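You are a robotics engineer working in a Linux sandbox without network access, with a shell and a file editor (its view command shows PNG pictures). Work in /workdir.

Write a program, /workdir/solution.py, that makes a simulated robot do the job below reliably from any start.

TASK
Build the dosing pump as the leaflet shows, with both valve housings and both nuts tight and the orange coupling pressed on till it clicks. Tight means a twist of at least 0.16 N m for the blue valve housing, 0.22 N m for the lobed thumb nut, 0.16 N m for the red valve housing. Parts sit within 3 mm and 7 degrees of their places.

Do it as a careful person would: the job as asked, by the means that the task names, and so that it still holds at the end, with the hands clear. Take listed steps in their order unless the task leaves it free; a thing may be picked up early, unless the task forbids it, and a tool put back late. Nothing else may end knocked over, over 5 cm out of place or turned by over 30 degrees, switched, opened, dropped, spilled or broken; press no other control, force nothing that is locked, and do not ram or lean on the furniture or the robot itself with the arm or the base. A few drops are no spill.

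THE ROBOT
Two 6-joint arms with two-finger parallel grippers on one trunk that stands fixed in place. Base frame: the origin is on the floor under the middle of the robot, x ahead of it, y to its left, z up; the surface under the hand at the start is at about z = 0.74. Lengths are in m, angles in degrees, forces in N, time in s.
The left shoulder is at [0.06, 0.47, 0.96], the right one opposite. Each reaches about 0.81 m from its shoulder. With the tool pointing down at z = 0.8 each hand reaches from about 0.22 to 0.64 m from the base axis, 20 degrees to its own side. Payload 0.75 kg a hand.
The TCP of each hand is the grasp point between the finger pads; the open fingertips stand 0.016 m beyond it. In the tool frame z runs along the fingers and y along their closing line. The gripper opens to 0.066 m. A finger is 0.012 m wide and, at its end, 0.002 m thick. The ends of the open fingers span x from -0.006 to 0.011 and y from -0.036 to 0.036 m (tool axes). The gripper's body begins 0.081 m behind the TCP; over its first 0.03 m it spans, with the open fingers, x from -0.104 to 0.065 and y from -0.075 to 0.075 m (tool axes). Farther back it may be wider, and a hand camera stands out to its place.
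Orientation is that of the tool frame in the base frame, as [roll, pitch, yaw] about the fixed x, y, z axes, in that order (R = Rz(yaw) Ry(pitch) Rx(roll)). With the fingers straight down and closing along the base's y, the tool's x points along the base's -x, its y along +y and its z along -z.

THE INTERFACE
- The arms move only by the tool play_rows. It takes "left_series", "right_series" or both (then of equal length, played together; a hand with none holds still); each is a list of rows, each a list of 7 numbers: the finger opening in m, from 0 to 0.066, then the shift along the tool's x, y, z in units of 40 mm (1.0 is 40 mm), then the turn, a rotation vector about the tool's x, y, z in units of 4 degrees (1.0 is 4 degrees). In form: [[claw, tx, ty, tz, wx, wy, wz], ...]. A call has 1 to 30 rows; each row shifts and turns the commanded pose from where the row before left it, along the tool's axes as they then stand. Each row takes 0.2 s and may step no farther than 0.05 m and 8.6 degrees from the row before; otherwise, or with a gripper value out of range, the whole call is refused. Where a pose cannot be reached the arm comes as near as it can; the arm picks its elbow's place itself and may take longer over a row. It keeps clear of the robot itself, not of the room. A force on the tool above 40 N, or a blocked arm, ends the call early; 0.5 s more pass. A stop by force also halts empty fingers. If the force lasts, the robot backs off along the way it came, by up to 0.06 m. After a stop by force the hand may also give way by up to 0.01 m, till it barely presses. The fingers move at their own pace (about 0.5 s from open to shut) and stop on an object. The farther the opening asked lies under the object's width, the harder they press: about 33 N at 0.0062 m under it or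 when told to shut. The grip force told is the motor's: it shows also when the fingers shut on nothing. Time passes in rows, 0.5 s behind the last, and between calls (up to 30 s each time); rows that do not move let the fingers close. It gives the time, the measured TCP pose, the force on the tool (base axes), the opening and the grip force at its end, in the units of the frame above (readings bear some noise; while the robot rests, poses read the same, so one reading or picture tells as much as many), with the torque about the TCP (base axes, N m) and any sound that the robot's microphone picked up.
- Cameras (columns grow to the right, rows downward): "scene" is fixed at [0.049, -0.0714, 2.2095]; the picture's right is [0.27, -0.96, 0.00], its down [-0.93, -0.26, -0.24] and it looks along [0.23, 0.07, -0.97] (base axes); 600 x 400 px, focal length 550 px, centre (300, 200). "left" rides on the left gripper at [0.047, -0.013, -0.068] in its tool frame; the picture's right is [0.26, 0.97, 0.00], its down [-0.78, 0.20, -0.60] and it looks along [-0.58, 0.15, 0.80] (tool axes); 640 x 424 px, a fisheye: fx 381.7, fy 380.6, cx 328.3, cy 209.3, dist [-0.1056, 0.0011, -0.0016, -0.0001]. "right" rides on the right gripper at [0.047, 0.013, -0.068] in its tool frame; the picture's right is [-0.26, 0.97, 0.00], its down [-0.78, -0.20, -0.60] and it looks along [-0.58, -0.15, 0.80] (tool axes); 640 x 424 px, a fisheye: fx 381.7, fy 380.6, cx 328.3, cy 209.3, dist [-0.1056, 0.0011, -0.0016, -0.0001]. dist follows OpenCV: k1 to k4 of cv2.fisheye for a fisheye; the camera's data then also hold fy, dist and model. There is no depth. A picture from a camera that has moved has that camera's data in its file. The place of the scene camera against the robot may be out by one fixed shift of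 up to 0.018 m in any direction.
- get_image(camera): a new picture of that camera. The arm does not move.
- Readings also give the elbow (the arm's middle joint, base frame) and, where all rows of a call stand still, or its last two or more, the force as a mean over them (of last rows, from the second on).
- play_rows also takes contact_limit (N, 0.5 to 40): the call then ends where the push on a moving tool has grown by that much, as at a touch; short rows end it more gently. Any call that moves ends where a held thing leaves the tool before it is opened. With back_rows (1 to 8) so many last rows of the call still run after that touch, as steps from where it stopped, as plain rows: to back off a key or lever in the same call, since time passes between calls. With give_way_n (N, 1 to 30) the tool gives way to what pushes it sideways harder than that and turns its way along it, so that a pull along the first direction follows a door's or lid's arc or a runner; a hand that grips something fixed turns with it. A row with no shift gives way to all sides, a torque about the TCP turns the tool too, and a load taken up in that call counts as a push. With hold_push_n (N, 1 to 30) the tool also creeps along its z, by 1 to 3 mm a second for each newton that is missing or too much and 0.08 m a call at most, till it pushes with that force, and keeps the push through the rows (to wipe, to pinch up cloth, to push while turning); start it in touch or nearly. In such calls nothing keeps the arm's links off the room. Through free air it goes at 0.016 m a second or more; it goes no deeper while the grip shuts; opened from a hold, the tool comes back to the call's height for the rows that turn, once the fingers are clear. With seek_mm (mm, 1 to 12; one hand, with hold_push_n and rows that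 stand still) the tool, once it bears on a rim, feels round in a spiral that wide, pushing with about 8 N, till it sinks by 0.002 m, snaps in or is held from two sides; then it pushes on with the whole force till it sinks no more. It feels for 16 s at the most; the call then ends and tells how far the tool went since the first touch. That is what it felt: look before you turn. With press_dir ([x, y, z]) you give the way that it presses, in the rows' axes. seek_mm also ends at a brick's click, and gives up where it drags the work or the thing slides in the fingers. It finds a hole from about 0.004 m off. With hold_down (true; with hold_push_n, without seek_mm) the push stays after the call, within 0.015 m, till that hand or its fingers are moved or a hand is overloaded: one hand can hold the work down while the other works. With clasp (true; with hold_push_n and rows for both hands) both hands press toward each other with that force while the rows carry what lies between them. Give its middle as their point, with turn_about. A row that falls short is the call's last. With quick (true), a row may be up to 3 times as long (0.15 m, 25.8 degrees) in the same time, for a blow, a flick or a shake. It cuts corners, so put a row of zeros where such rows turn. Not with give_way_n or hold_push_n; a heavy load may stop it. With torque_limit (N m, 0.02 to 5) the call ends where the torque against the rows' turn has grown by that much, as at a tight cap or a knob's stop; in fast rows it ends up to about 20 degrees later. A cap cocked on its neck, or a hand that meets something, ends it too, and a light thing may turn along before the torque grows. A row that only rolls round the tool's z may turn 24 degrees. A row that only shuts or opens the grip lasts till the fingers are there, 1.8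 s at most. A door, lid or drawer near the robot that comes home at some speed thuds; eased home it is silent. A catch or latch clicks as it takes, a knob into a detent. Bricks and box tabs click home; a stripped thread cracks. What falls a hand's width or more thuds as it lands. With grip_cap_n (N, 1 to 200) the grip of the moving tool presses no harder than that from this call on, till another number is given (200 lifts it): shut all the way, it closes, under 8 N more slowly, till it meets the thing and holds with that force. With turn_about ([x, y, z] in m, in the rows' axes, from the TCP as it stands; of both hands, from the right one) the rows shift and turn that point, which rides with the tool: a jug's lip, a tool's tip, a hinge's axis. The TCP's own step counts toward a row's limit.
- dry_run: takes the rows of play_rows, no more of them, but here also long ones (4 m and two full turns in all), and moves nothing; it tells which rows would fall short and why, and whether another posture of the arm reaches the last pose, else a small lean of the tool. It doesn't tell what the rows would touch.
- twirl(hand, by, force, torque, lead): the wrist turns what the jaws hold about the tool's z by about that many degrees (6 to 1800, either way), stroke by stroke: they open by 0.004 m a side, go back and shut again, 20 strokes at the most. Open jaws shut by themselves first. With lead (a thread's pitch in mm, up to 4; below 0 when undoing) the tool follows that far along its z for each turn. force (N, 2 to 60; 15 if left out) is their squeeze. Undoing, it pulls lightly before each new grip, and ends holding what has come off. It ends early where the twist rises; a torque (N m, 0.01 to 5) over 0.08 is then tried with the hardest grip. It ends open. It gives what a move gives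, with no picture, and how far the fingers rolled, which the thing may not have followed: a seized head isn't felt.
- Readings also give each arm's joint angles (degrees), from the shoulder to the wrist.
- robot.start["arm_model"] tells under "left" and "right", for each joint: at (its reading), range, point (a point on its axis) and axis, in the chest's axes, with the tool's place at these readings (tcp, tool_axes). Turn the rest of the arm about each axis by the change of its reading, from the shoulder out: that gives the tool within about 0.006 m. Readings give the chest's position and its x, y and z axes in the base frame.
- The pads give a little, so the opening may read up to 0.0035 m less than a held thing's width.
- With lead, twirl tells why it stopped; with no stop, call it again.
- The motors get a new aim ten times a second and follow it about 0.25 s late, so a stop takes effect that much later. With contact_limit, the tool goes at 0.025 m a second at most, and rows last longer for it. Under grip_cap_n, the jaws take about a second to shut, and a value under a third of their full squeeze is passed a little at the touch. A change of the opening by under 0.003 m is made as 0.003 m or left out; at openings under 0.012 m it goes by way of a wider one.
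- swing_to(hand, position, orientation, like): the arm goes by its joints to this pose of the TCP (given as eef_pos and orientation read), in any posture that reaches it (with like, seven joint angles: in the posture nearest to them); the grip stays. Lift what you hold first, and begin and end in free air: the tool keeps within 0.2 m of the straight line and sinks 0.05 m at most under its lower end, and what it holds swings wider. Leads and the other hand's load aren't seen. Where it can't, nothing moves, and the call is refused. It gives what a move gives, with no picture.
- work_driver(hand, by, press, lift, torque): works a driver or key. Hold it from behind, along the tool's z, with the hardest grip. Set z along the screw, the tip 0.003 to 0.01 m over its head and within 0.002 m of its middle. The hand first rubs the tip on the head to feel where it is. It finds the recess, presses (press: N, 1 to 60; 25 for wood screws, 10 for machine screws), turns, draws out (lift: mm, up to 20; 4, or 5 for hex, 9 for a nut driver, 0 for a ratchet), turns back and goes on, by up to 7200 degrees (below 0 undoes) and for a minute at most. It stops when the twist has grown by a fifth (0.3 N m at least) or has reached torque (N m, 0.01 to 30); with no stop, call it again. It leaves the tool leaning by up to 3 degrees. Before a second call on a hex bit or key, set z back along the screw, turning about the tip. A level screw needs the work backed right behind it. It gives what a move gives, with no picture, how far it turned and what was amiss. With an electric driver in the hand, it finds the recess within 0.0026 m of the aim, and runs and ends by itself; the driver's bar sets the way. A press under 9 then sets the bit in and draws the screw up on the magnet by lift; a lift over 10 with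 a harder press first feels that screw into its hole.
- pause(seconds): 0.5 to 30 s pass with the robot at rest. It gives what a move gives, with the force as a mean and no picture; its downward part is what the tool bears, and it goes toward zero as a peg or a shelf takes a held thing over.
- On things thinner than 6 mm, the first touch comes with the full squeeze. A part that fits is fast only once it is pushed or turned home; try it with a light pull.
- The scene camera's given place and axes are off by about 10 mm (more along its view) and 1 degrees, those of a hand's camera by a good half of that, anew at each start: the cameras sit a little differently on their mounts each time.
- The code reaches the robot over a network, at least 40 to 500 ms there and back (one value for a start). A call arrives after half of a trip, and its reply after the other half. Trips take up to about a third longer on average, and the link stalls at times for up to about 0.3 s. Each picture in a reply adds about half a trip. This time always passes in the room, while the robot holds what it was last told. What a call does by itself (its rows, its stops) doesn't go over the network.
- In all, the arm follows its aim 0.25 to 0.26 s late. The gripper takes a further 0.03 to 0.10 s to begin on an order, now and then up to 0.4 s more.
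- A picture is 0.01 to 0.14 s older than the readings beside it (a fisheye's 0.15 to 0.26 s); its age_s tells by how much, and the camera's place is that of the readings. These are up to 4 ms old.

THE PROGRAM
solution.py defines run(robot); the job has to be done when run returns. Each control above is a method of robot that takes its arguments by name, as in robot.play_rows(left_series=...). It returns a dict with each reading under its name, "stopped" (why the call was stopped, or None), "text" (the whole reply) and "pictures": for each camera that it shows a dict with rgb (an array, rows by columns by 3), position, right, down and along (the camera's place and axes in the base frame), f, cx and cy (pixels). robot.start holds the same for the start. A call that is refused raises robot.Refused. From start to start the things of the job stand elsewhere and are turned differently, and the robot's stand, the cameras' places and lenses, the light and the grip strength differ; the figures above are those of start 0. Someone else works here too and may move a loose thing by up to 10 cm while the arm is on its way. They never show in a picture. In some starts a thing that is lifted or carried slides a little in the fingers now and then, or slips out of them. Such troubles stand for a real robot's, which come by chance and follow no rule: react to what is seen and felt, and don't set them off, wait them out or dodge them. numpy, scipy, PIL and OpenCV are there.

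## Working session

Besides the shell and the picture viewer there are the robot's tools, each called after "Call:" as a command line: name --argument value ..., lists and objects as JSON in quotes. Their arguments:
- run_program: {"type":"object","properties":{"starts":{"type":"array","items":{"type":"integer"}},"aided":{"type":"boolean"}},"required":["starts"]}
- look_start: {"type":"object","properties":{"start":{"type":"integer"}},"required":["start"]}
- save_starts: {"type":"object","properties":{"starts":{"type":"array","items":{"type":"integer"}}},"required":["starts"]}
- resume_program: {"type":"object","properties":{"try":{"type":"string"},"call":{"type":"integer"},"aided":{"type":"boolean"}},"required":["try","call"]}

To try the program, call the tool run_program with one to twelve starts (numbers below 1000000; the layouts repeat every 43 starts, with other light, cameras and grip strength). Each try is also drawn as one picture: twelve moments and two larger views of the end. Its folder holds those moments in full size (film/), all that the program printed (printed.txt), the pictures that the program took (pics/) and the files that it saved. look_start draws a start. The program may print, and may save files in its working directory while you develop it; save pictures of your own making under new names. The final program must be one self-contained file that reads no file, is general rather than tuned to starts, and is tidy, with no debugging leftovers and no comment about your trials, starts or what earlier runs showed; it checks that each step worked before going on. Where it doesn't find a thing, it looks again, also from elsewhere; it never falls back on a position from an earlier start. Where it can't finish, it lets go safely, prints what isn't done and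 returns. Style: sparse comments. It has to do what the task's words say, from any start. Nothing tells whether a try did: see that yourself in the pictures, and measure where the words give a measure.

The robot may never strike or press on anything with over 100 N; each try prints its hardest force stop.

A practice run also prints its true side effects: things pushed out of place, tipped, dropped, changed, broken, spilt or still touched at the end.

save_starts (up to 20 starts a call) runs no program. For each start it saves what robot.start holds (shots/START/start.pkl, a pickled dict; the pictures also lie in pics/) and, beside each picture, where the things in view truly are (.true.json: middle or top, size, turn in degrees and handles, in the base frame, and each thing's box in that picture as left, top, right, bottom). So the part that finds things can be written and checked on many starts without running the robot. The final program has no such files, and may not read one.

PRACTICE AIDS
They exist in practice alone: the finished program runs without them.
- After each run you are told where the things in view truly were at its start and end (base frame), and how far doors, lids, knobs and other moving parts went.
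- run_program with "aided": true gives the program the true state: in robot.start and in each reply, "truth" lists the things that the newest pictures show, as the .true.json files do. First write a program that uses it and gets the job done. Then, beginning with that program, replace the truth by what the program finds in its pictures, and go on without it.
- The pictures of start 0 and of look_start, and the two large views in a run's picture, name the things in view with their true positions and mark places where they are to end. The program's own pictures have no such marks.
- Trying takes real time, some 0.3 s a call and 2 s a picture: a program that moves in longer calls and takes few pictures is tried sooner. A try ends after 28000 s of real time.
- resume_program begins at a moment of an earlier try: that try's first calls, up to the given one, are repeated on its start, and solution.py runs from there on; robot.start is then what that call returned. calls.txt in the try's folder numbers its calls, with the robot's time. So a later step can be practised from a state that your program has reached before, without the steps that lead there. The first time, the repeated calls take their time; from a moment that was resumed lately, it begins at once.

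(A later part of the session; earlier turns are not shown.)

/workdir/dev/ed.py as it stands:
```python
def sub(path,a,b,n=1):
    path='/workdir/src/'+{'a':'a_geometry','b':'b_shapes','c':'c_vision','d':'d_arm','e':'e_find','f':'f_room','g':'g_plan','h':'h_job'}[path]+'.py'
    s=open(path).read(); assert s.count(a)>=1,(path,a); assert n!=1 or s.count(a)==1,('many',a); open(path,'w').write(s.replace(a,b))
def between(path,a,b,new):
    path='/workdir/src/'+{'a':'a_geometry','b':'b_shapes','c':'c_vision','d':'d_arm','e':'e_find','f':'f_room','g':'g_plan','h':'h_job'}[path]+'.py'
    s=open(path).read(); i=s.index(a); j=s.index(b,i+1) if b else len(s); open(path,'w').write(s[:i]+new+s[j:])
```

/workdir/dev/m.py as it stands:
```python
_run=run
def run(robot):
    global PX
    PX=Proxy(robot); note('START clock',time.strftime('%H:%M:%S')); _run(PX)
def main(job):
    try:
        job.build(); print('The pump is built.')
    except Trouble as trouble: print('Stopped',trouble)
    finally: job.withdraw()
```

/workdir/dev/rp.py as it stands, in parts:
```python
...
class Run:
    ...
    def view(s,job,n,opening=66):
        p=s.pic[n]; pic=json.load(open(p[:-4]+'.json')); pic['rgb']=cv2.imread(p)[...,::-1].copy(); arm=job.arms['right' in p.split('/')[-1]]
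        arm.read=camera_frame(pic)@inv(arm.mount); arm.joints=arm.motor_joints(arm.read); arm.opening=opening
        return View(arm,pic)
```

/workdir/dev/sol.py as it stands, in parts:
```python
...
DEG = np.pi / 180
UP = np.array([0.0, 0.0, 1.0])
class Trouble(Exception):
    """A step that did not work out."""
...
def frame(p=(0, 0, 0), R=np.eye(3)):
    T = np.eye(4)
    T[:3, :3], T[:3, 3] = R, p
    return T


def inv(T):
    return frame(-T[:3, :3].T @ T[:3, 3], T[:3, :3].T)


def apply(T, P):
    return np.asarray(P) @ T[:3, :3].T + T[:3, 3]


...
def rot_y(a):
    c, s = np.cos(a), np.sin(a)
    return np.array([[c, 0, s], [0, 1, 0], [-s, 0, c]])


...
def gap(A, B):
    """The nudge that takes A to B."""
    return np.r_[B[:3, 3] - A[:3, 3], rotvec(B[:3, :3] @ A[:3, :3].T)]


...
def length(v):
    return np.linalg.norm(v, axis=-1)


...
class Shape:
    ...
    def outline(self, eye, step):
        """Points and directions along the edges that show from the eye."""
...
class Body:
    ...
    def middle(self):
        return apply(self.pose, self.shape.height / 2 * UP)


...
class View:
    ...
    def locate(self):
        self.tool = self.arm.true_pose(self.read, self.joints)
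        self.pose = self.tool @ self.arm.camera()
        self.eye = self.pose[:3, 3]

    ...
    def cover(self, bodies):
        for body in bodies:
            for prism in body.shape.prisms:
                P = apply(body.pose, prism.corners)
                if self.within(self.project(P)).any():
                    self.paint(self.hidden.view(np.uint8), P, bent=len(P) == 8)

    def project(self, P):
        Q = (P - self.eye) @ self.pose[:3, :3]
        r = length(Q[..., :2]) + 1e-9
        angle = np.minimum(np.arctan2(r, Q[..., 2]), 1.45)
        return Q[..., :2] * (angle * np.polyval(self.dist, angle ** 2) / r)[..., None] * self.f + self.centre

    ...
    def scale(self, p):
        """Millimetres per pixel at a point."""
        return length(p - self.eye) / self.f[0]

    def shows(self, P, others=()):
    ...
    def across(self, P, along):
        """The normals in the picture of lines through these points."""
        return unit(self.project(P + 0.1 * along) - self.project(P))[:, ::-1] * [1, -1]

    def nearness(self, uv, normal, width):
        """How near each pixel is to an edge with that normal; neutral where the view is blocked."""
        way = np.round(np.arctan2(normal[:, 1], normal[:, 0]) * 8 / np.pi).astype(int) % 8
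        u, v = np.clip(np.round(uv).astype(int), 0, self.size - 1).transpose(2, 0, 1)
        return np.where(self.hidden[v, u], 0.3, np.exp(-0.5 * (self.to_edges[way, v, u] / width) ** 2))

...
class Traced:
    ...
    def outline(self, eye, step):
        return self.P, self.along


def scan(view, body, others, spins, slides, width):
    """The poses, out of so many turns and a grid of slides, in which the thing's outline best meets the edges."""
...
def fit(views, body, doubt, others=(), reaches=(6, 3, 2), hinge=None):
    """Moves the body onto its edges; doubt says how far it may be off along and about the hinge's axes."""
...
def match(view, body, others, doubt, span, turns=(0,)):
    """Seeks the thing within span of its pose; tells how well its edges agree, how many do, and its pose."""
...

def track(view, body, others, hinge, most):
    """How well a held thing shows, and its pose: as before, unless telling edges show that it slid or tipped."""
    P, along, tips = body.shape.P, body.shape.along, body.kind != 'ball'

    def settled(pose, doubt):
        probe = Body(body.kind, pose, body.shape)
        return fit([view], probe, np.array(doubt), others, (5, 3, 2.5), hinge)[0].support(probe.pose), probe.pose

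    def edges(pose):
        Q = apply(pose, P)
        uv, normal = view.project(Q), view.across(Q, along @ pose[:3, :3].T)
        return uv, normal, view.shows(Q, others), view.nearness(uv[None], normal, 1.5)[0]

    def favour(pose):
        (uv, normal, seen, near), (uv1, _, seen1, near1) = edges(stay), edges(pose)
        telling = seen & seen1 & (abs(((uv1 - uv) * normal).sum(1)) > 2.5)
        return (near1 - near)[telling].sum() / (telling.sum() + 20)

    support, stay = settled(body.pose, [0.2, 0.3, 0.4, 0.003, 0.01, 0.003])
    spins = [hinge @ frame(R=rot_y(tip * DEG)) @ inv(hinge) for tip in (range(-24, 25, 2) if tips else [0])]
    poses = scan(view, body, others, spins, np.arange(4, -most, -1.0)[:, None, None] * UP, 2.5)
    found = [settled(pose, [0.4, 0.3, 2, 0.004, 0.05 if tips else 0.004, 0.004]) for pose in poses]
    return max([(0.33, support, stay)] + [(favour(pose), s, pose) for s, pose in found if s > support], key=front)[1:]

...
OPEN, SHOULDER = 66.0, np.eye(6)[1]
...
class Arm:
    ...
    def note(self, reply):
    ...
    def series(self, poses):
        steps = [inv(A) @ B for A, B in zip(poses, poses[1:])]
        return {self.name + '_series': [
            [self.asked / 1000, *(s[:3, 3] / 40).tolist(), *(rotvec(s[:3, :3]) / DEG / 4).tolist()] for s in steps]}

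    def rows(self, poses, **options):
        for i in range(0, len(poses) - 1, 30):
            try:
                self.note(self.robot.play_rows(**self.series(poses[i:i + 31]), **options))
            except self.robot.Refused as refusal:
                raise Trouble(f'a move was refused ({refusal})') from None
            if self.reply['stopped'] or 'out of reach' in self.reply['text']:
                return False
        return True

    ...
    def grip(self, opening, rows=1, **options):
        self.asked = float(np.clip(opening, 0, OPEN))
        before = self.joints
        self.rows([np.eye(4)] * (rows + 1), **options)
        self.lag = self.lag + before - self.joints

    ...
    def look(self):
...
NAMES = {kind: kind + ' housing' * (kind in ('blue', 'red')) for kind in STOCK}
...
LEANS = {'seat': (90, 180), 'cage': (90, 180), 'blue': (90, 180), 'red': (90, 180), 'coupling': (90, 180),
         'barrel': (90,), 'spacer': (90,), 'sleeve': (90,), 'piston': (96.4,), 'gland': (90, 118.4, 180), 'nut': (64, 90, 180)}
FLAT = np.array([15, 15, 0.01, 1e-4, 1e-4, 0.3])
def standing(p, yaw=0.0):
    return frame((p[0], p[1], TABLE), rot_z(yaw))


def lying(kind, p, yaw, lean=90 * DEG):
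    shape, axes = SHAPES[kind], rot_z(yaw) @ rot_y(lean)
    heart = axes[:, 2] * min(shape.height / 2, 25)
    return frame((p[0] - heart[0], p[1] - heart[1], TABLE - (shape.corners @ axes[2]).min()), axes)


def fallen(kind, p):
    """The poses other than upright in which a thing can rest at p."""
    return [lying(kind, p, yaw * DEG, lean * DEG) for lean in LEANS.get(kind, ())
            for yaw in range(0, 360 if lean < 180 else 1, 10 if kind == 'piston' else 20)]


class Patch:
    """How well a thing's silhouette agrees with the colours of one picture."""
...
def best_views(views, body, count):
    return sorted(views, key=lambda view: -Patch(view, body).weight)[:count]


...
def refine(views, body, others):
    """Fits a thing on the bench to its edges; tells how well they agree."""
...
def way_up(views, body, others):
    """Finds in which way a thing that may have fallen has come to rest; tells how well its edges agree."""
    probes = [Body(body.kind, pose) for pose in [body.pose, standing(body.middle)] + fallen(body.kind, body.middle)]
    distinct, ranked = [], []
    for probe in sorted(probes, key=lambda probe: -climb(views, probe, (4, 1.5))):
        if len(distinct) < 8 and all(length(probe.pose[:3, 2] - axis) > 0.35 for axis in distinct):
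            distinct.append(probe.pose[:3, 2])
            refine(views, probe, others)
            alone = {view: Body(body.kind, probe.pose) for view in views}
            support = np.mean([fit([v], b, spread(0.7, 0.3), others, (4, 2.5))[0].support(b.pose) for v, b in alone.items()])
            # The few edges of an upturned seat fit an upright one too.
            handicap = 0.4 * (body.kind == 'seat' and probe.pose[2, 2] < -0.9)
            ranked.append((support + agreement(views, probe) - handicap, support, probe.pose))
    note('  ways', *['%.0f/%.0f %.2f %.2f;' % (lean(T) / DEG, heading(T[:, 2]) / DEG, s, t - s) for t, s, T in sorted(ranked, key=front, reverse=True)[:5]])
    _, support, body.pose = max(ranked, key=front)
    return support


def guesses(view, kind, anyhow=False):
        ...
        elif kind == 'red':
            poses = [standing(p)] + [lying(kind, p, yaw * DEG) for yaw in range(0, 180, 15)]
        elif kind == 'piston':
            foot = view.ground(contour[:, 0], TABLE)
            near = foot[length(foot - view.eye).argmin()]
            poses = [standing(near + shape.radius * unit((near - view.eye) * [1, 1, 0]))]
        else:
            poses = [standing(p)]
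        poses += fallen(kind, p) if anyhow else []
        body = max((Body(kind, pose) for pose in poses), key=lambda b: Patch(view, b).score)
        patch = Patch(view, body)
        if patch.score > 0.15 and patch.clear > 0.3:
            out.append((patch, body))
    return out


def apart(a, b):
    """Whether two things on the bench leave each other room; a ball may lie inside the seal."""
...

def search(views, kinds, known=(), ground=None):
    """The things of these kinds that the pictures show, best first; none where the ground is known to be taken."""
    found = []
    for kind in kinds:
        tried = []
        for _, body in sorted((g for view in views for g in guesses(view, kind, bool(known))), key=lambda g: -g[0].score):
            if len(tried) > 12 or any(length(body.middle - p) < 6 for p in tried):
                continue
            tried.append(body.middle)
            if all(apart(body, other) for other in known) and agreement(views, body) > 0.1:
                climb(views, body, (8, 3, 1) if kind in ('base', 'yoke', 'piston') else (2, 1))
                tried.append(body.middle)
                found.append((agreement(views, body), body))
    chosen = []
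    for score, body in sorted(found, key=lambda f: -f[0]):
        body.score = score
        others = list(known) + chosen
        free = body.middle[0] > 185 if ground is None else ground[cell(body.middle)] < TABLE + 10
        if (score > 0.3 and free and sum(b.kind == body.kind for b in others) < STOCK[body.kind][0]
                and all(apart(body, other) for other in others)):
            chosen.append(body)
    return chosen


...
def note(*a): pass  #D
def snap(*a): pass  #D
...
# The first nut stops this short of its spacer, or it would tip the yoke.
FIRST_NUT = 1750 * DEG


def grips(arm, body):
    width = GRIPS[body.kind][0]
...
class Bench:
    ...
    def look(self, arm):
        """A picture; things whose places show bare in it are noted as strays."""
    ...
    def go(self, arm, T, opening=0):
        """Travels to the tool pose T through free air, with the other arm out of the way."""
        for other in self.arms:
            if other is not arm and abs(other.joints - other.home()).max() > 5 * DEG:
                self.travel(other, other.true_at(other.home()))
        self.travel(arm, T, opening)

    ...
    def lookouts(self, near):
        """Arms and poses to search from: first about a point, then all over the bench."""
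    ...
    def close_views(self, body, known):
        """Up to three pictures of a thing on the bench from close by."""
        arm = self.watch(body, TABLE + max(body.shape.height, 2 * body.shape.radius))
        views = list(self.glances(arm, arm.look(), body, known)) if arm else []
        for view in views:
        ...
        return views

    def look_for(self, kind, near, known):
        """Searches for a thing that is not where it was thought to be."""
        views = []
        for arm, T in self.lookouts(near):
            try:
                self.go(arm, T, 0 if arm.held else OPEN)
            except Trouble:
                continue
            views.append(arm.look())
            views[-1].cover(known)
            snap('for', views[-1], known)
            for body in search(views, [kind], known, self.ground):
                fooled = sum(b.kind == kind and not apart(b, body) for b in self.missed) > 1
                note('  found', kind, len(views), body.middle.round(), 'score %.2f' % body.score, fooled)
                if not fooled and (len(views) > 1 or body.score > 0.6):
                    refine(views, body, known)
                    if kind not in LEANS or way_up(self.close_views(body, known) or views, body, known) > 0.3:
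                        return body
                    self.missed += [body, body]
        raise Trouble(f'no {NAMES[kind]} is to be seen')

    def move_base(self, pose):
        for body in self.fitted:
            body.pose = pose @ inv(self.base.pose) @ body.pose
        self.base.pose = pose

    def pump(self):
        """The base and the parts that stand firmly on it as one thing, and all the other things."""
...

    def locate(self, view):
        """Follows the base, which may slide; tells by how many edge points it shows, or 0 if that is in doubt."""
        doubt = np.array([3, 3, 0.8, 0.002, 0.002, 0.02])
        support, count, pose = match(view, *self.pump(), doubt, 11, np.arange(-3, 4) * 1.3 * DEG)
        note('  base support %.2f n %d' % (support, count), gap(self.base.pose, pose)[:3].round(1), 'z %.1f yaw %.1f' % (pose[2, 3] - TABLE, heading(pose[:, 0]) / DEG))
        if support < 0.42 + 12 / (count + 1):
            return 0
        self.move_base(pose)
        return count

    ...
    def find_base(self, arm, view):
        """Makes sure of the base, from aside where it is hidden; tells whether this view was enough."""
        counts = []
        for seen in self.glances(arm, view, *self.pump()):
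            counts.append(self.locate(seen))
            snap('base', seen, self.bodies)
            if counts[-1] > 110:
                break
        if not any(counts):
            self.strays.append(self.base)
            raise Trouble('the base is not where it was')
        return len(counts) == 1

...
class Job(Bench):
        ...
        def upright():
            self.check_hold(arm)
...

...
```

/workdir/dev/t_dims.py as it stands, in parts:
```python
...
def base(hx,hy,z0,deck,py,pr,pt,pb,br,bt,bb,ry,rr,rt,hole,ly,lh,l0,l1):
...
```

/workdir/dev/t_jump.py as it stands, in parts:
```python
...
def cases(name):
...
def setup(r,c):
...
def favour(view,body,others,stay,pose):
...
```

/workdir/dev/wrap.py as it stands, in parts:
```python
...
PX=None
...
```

```bash
cd /workdir/dev; cat > e_tmp.py <<'E'
from ed import *
between('c','def track(view, body, others, hinge, most):',None,'''def favour(view, body, others, stay, pose):
    """How much better the outline meets the edges in another pose, going by the points that tell the two apart."""
    P, along = body.shape.outline(apply(inv(stay), view.eye), 3 * view.scale(body.middle))

    def edges(T):
        Q = apply(T, P)
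        uv, normal = view.project(Q), view.across(Q, along @ T[:3, :3].T)
        return uv, normal, view.shows(Q, others), view.nearness(uv[None], normal, 1.5)[0]

    (uv, normal, seen, near), (uv1, _, seen1, near1) = edges(stay), edges(pose)
    telling = seen & seen1 & (abs(((uv1 - uv) * normal).sum(1)) > 2.5)
    return (near1 - near)[telling].sum() / (telling.sum() + 20)


def track(view, body, others, hinge, most):
    """How well a held thing shows, and its pose: as before, unless telling edges show that it slid or tipped."""
    def settled(pose, doubt):
        probe = Body(body.kind, pose, body.shape)
        return fit([view], probe, np.array(doubt), others, (5, 3, 2.5), hinge)[0].support(probe.pose), probe.pose

    tips = body.kind != 'ball'
    support, stay = settled(body.pose, [0.2, 0.3, 0.4, 0.003, 0.01, 0.003])
    spins = [hinge @ frame(R=rot_y(tip * DEG)) @ inv(hinge) for tip in (range(-24, 25, 2) if tips else [0])]
    poses = scan(view, body, others, spins, np.arange(4, -most, -1.0)[:, None, None] * UP, 2.5)
    found = [settled(pose, [0.4, 0.3, 2, 0.004, 0.05 if tips else 0.004, 0.004]) for pose in poses]
    moved = [(favour(view, body, others, stay, pose), s, pose) for s, pose in found if s > support]
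    return max([(0.33, support, stay)] + moved, key=front)[1:]


''')
sub('h','''        doubt = np.array([3, 3, 0.8, 0.002, 0.002, 0.02])
        support, count, pose = match(view, *self.pump(), doubt, 11, np.arange(-3, 4) * 1.3 * DEG)
''','''        (pump, others), doubt = self.pump(), np.array([3, 3, 0.8, 0.002, 0.002, 0.02])
        support, count, pose = match(view, pump, others, doubt, 11, np.arange(-3, 4) * 1.3 * DEG)
        if length(gap(pump.pose, pose)[:2]) > 2.8:
            sight = fit([view], pump, doubt / [3, 3, 1, 1, 1, 2], others, (6, 4, 2.5))[0]
            note('  jump', gap(self.base.pose, pose)[:2].round(1), 'support %.2f favour %.2f' % (support, favour(view, pump, others, pump.pose, pose)))
            if length(gap(pump.pose, pose)[:2]) > 2 and favour(view, pump, others, pump.pose, pose) < 0.17:
                support, count, pose = sight.support(pump.pose), min(len(sight.P), SHOWS_WELL), pump.pose
''')
sub('h','if counts[-1] > 110:','if counts[-1] > SHOWS_WELL:')
sub('h','''FIRST_NUT = 1750 * DEG
''','''FIRST_NUT = 1750 * DEG
# With more edge points than these, one picture is enough to place the base.
SHOWS_WELL = 110
''')
between('h','    def look_for(self, kind, near, known):','    def move_base(self','''    def look_for(self, kind, near, known):
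        """Searches for a thing that is not where it was thought to be."""
        def holds_up(body):
            refine(views, body, known)
            return kind not in LEANS or way_up(self.close_views(body, known) or views, body, known) > 0.3

        views = []
        for arm, T in self.lookouts(near):
            try:
                self.go(arm, T, 0 if arm.held else OPEN)
            except Trouble:
                continue
            views.append(arm.look())
            views[-1].cover(known)
            for body in search(views, [kind], known, self.ground, self.missed):
                note('  found', kind, len(views), body.middle.round(), 'score %.2f' % body.score); snap('for', views[-1], known + [body])
                if len(views) > 1 or body.score > 0.6:
                    first = copy(body)
                    if holds_up(body):
                        return body
                    self.missed += [first, first]
        for body in search(views, [kind], known, self.ground):
            if body.score > 0.55 and holds_up(body):
                return body
        raise Trouble(f'no {NAMES[kind]} is to be seen')

''')
sub('e','''def search(views, kinds, known=(), ground=None):
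    """The things of these kinds that the pictures show, best first; none where the ground is known to be taken."""''','''def search(views, kinds, known=(), ground=None, missed=()):
    """The things of these kinds that the pictures show, best first, but for likenesses that have misled twice."""''')
sub('e','''        if (score > 0.3 and free and sum(''','''        misled = sum(b.kind == body.kind and b.score > score - 0.15 and not apart(b, body) for b in missed) > 1
        if (score > 0.3 and free and not misled and sum(''')
sub('e','''        poses += fallen(kind, p) if anyhow else []
        body = max((Body(kind, pose) for pose in poses), key=lambda b: Patch(view, b).score)
        patch = Patch(view, body)
        if patch.score > 0.15 and patch.clear > 0.3:
            out.append((patch, body))
''','''        for group in filter(None, (poses, anyhow and fallen(kind, p))):
            body = max((Body(kind, pose) for pose in group), key=lambda b: Patch(view, b).score)
            patch = Patch(view, body)
            if patch.score > 0.15 and patch.clear > 0.3:
                out.append((patch, body))
''')
sub('e','''    probes = [Body(body.kind, pose) for pose in [body.pose, standing(body.middle)] + fallen(body.kind, body.middle)]
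''','''    upright = Body(body.kind, standing(body.middle))
    poses = [match(view, upright, others, FLAT * [0.3, 0.3, 1, 1, 1, 1], 24)[2] for view in best_views(views, upright, 3)]
    probes = [Body(body.kind, pose) for pose in [body.pose, upright.pose, *poses, *fallen(body.kind, body.middle)]]
''')
E
python3 e_tmp.py; cat ../src/*.py > sol.py; cat > t_w.py <<'E'
from rp import *
sol.note=print
r=Run('062_start216'); job=r.job(790)
job.loose=[b for b in job.loose if b.kind!='barrel']; known=job.bodies
views=[]
for n in (779,782):
    v=r.view(job,n); v.cover(known); views.append(v)
    t=time.time(); print([(b.middle.round(),round(b.score,2)) for b in search(views,['barrel'],known,job.ground,[])],time.time()-t)
vs=[r.view(job,n) for n in (785,788,791)]
b=Body('barrel',lying('barrel',(520,435),np.pi)); print(b.middle)
t=time.time(); print(way_up(vs,b,known),b.middle,time.time()-t)
from t_jump import cases,setup
for name,ns in (('062_start230',(655,694)),('062_start229',(684,702)),('062_start217',(972,)),('060_start160',(187,275))):
    r,cs=cases(name)
    for c in cs:
        if c['n'] in ns:
            job,v=setup(r,c); print(name,c['n'],job.locate(v))
E
python3 t_w.py; head -50 t_syn.py | cut -c1-200; ls /workdir/runs | grep -v "^06" | tail -30 | tr '\n' ' '
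```

```text
[(array([495., 436., 777.]), np.float64(0.78))] 0.06535100936889648
[(array([495., 437., 777.]), np.float64(0.56))] 0.10970568656921387
[507.75 435.   761.5 ]
  ways 0/146 0.65 0.49; 90/2 0.11 0.27; 90/-177 0.08 0.27; 90/-87 0.10 0.23; 90/94 0.10 0.22;
0.6497436590982297 [494.24 435.85 777.25] 2.228440999984741
  jump [-1.2  7.6] support 0.51 favour -0.18
  base support 0.39 n 110 [ 0.1 -0.1 -0.9] z 0.6 yaw -0.9
062_start230 655 0
  jump [-0.   4.1] support 0.77 favour 0.45
  base support 0.77 n 1215 [-0.   4.1  1.2] z 1.6 yaw -1.0
062_start230 694 1215
  jump [ 1.1 -6.6] support 0.69 favour 0.13
  base support 0.64 n 110 [-0.   0.6 -0.5] z 0.6 yaw -1.3
062_start229 684 110
  jump [-0.8  5.6] support 0.61 favour 0.23
  base support 0.61 n 762 [-0.8  5.6  0.5] z 0.5 yaw -1.6
062_start229 702 762
  jump [ -1.2 -11.3] support 0.71 favour 0.56
  base support 0.71 n 1026 [ -1.2 -11.3  -0.6] z 0.5 yaw -4.7
062_start217 972 1026
  jump [-0.7  4.2] support 0.74 favour 0.24
  base support 0.74 n 870 [-0.7  4.2  0.9] z 0.7 yaw 0.6
060_start160 187 870
  jump [-0.4 -4.3] support 0.80 favour 0.20
  base support 0.80 n 346 [-0.4 -4.3 -1.1] z -0.0 yaw 0.3
060_start160 275 346
from t_plan import *
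def scatter(seed):
    rng=np.random.default_rng(seed); job=load_sv(f'sv{rng.choice([1,1,3,4,5,7,8,9,10,11,12,6,2])}.pkl'); old=job.loose; job.loose=[]
    b=job.base.middle; ok=cv2.distanceTransform(np.uint8(job.room().maps[0]==TABLE),cv2.DIST_L2,5)*CELL
    for o in sorted(old,key=lambda o:-o.shape.radius):
        while True:
            p=np.array([b[0]+rng.uniform(-190,225),b[1]*0.5+rng.uniform(-440,440)])
            r=o.shape.radius if o.kind!='red' else 40
            if min(length(p-[60,470]),length(p-[60,-470]))>730 or ok[cell(p)]<r+16: continue
            if any(length(q.middle[:2]-p)<r+(q.shape.radius if q.kind!='red' else 40)+20 for q in job.loose): continue
            if o.kind in('yoke','piston','barrel','gland','nut') and min(length(p-[60,470]),length(p-[60,-470]))>700: continue
            break
        job.loose.append(Body(o.kind,lying('red',p,rng.uniform(0,6.28)) if o.kind=='red' else standing(p,rng.uniform(-0.3,0.3) if o.kind=='yoke' else 0)))
    return job
if __name__=='__main__':
  for s in range(int(sys.argv[1]),int(sys.argv[2])):
    job=scatter(s); t0=time.time()
    try: dry(job)
    except Trouble as t: job.log.append(f'<<<{t}>>>')
    import re
    print(s,job.origin[:2,3].round(),'%.0fs'%(time.time()-t0),sum('*' in l or '~' in l for l in job.log),*[l for l in job.log if '<<' in l or 'DRAG' in l or (re.search(r'[LR](\d+)/',l) and int(re.sear
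052_start91 053_start20 053_start21 053_start22 053_start23 053_start24 053_start25 053_start26 053_start27 053_start28 053_start29 053_start30 053_start31 054_start23 055_start109 055_start117 055_start20 055_start64 055_start66 055_start67 055_start68 055_start70 055_start71 055_start72 055_start73 055_start74 056_start64 057_start66 058_start68 059_start71 
```

```bash
cd /workdir; cat dev/m_drop.py; cat dev/build.sh; grep -h -B3 "held thing left" runs/05[3-9]*/log.txt runs/06*/log.txt | grep -E "left the tool|hold " | sed -e 's/play_rows//' | cut -c1-130 | grep -B1 "left the tool" | grep -v "^--" | head -40
```

```text
def run(robot):
    job=fresh(robot); job.survey(); stage(job,'survey')
    rng=np.random.default_rng(int(abs(job.base.middle[0]*1000))%9973); t0=time.time()
    kinds=['nut','cage','seat','blue','gland','coupling','piston','barrel','spacer','sleeve','red','ball','yoke','seal']
    P=np.array([3,2,2,2,2,2,2,2,1,1,1,1,.5,.5]); order=rng.choice(kinds,7,False,P/P.sum())
    for kind in order:
        try:
            job.recover(); job.find_strays()
            opts=[]
            for b in [b for b in job.loose if b.kind==kind]:
                s=job.start(b,job.room(b)); m=Move(job.arms,s,s); opts.append((m.cost,b,m))
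            c,body,m=min(opts,key=front,default=(99,None,None))
            if c>16: continue
            note('MOVE',kind,m.arm.name); job.pick(body,m); arm=m.arm
            for _ in range(50):
                p=np.r_[job.base.middle[:2]+rng.uniform(-1,1,2)*[120,350],TABLE+rng.uniform(50,130)+GRIPS[kind][1]]
                T=frame(p,rot(rng.normal(0,.15,3))@arm.pose[:3,:3])
                if arm.solve(T) is not None and pose_cost(arm,T,job.room(body),laden(arm,OPEN),20)<10 and length(p[:2]-job.base.middle[:2])>130: break
            else: T=shifted(arm.pose,50*UP)
            job.go(arm,T); body.pose=arm.pose@arm.grasp; note('DROP',kind,body.pose[:3,3].round(),'lean %.0f'%(lean(body.pose)/DEG))
            arm.held=None; arm.grip(OPEN,rows=6); job.lose(body); old=list(job.loose)
            job.last_views=[]; job.find_strays()
            new=[b for b in job.loose if b not in old and b.kind==kind]
            name={v:k for k,v in LONG.items()}[kind]
            note('RESULT',kind,[(b.middle.round().tolist(),round(lean(b.pose)/DEG),round(heading(b.pose[:,2])/DEG)) for b in new],'truth',[((np.array(t['centre'])*1000).round().tolist(),t['tilt'],t.get('turn')) for t in PX.truth if t['name']==name])
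            for k,v in enumerate(job.last_views): snap(f'way{k}',v,job.bodies)
            job.last_views=[]
            for b in new:
                for _ in range(3):
                    if lean(b.pose)<.3: break
                    if not job.stow(b): note('NOWAY',kind); break
                else: note('STILL',kind,lean(b.pose))
                if b.kind in LEANS:
                    v=job.look(m.arm if not job.arms[0].asked<OPEN else job.arms[0]); snap('up',v,job.bodies)
                note('AFTER',kind,b.middle.round(),[((np.array(t['centre'])*1000).round().tolist(),t['tilt']) for t in PX.truth if t['name']==name])
        except Trouble as t: note('TROUBLE',t)
        job.__dict__.pop('last_views',None); checkpoint(job,'z'+kind)
        if time.time()-t0>1500: break
    job.withdraw()
#!/bin/bash
# usage: build.sh [extra files...]
cd /workdir; cat src/*.py "$@" > /tmp/built.py && python3 -m py_compile /tmp/built.py && cp /tmp/built.py solution.py && cat src/*.py > dev/sol.py
 678     >>  {} stopped in row 4 (left hand): the held thing left the tool; the commanded pose is now the measured one
 720   hold 42.2 n 311 support 0.90 fav 0.33 [-0.6  0.5  0.1] [-0.  -0.5 -0. ] est lean 0.4 foot [497.2 263.7 767. ]
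 722     >>  {} stopped in row 5 (left hand): the held thing left the tool; the commanded pose is now the measured one
 869   hold 41.1 n 402 support 1.00 fav 0.33 [-0.   1.2  0. ] [-0. -0.  0.] est lean 0.3 foot [ 319.  -286.7  765.3]
 871     >>  {} stopped in row 5 (right hand): the held thing left the tool; the commanded pose is now the measured one
1526     >>  {} stopped in row 2 (right hand): the held thing left the tool; the commanded pose is now the measured one
1722     >>  {} stopped in row 3 (right hand): the held thing left the tool; the commanded pose is now the measured one
 796   hold 23.0 n 325 support 0.91 [-0.2  0.3  0.1] [ 0.  -0.3 -0. ] est lean 0.1 foot [ 569.9 -491.2  765.9]
 798     >>  {} stopped in row 7 (right hand): the held thing left the tool; the commanded pose is now the measured one
 898     >>  {} stopped in row 1 (right hand): the held thing left the tool; the commanded pose is now the measured one
 763   hold 42.1 n 292 support 0.13 [-0.1  0.2  0.5] [-0.  -0.4  0. ] est lean 0.5 foot [493.3 437.4 767.8]
 765     >>  {} stopped in row 1 (left hand): the held thing left the tool; the commanded pose is now the measured one
 878   hold 18.5 n 118 support 0.85 [-0.1 -0.   0.1] [-0.  -0.1 -0. ] est lean 0.2 foot [ 242.  -407.8  764.2]
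 880     >>  {} stopped in row 4 (right hand): the held thing left the tool; the commanded pose is now the measured one
  60     >>  {} stopped in row 1 (right hand): the held thing left the tool; the commanded pose is now the measured one
```

```bash
cd /workdir; cat > dev/m_slip.py <<'E'
_rows,_pick=Arm.rows,Job.pick
SLIP=dict(due=False,n=0)
def pick(self,body,move):
    _pick(self,body,move)
    rng=np.random.default_rng(PX.n+int(abs(self.base.middle[0])*977)); SLIP['rng']=rng
    SLIP['due']=SLIP['n']<4 and rng.random()<(0.08 if body.kind in('seat','ball','cage') else 0.2)
def rows(self,poses,**options):
    if SLIP['due'] and self.held and len(poses)>5 and not options:
        SLIP['due']=False; SLIP['n']+=1
        k=int(SLIP['rng'].integers(1,min(len(poses)-3,10))); s=self.series(poses[:k+4])
        for row in s[self.name+'_series'][k:]: row[0]=min(self.opening+9,66)/1000
        self.note(self.robot.play_rows(**s)); self.grip(self.opening,rows=2); self.asked=0
        note('FORCED SLIP',self.held.kind,'row',k,'of',len(poses),(self.pose@self.grasp)[:3,3].round())
        return False
    return _rows(self,poses,**options)
Arm.rows,Job.pick=rows,pick
E
echo $(( $(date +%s)+190*60 )) > dev/deadline; dev/build.sh dev/wrap.py dev/m.py dev/m_slip.py
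```

```text
(no output)
```

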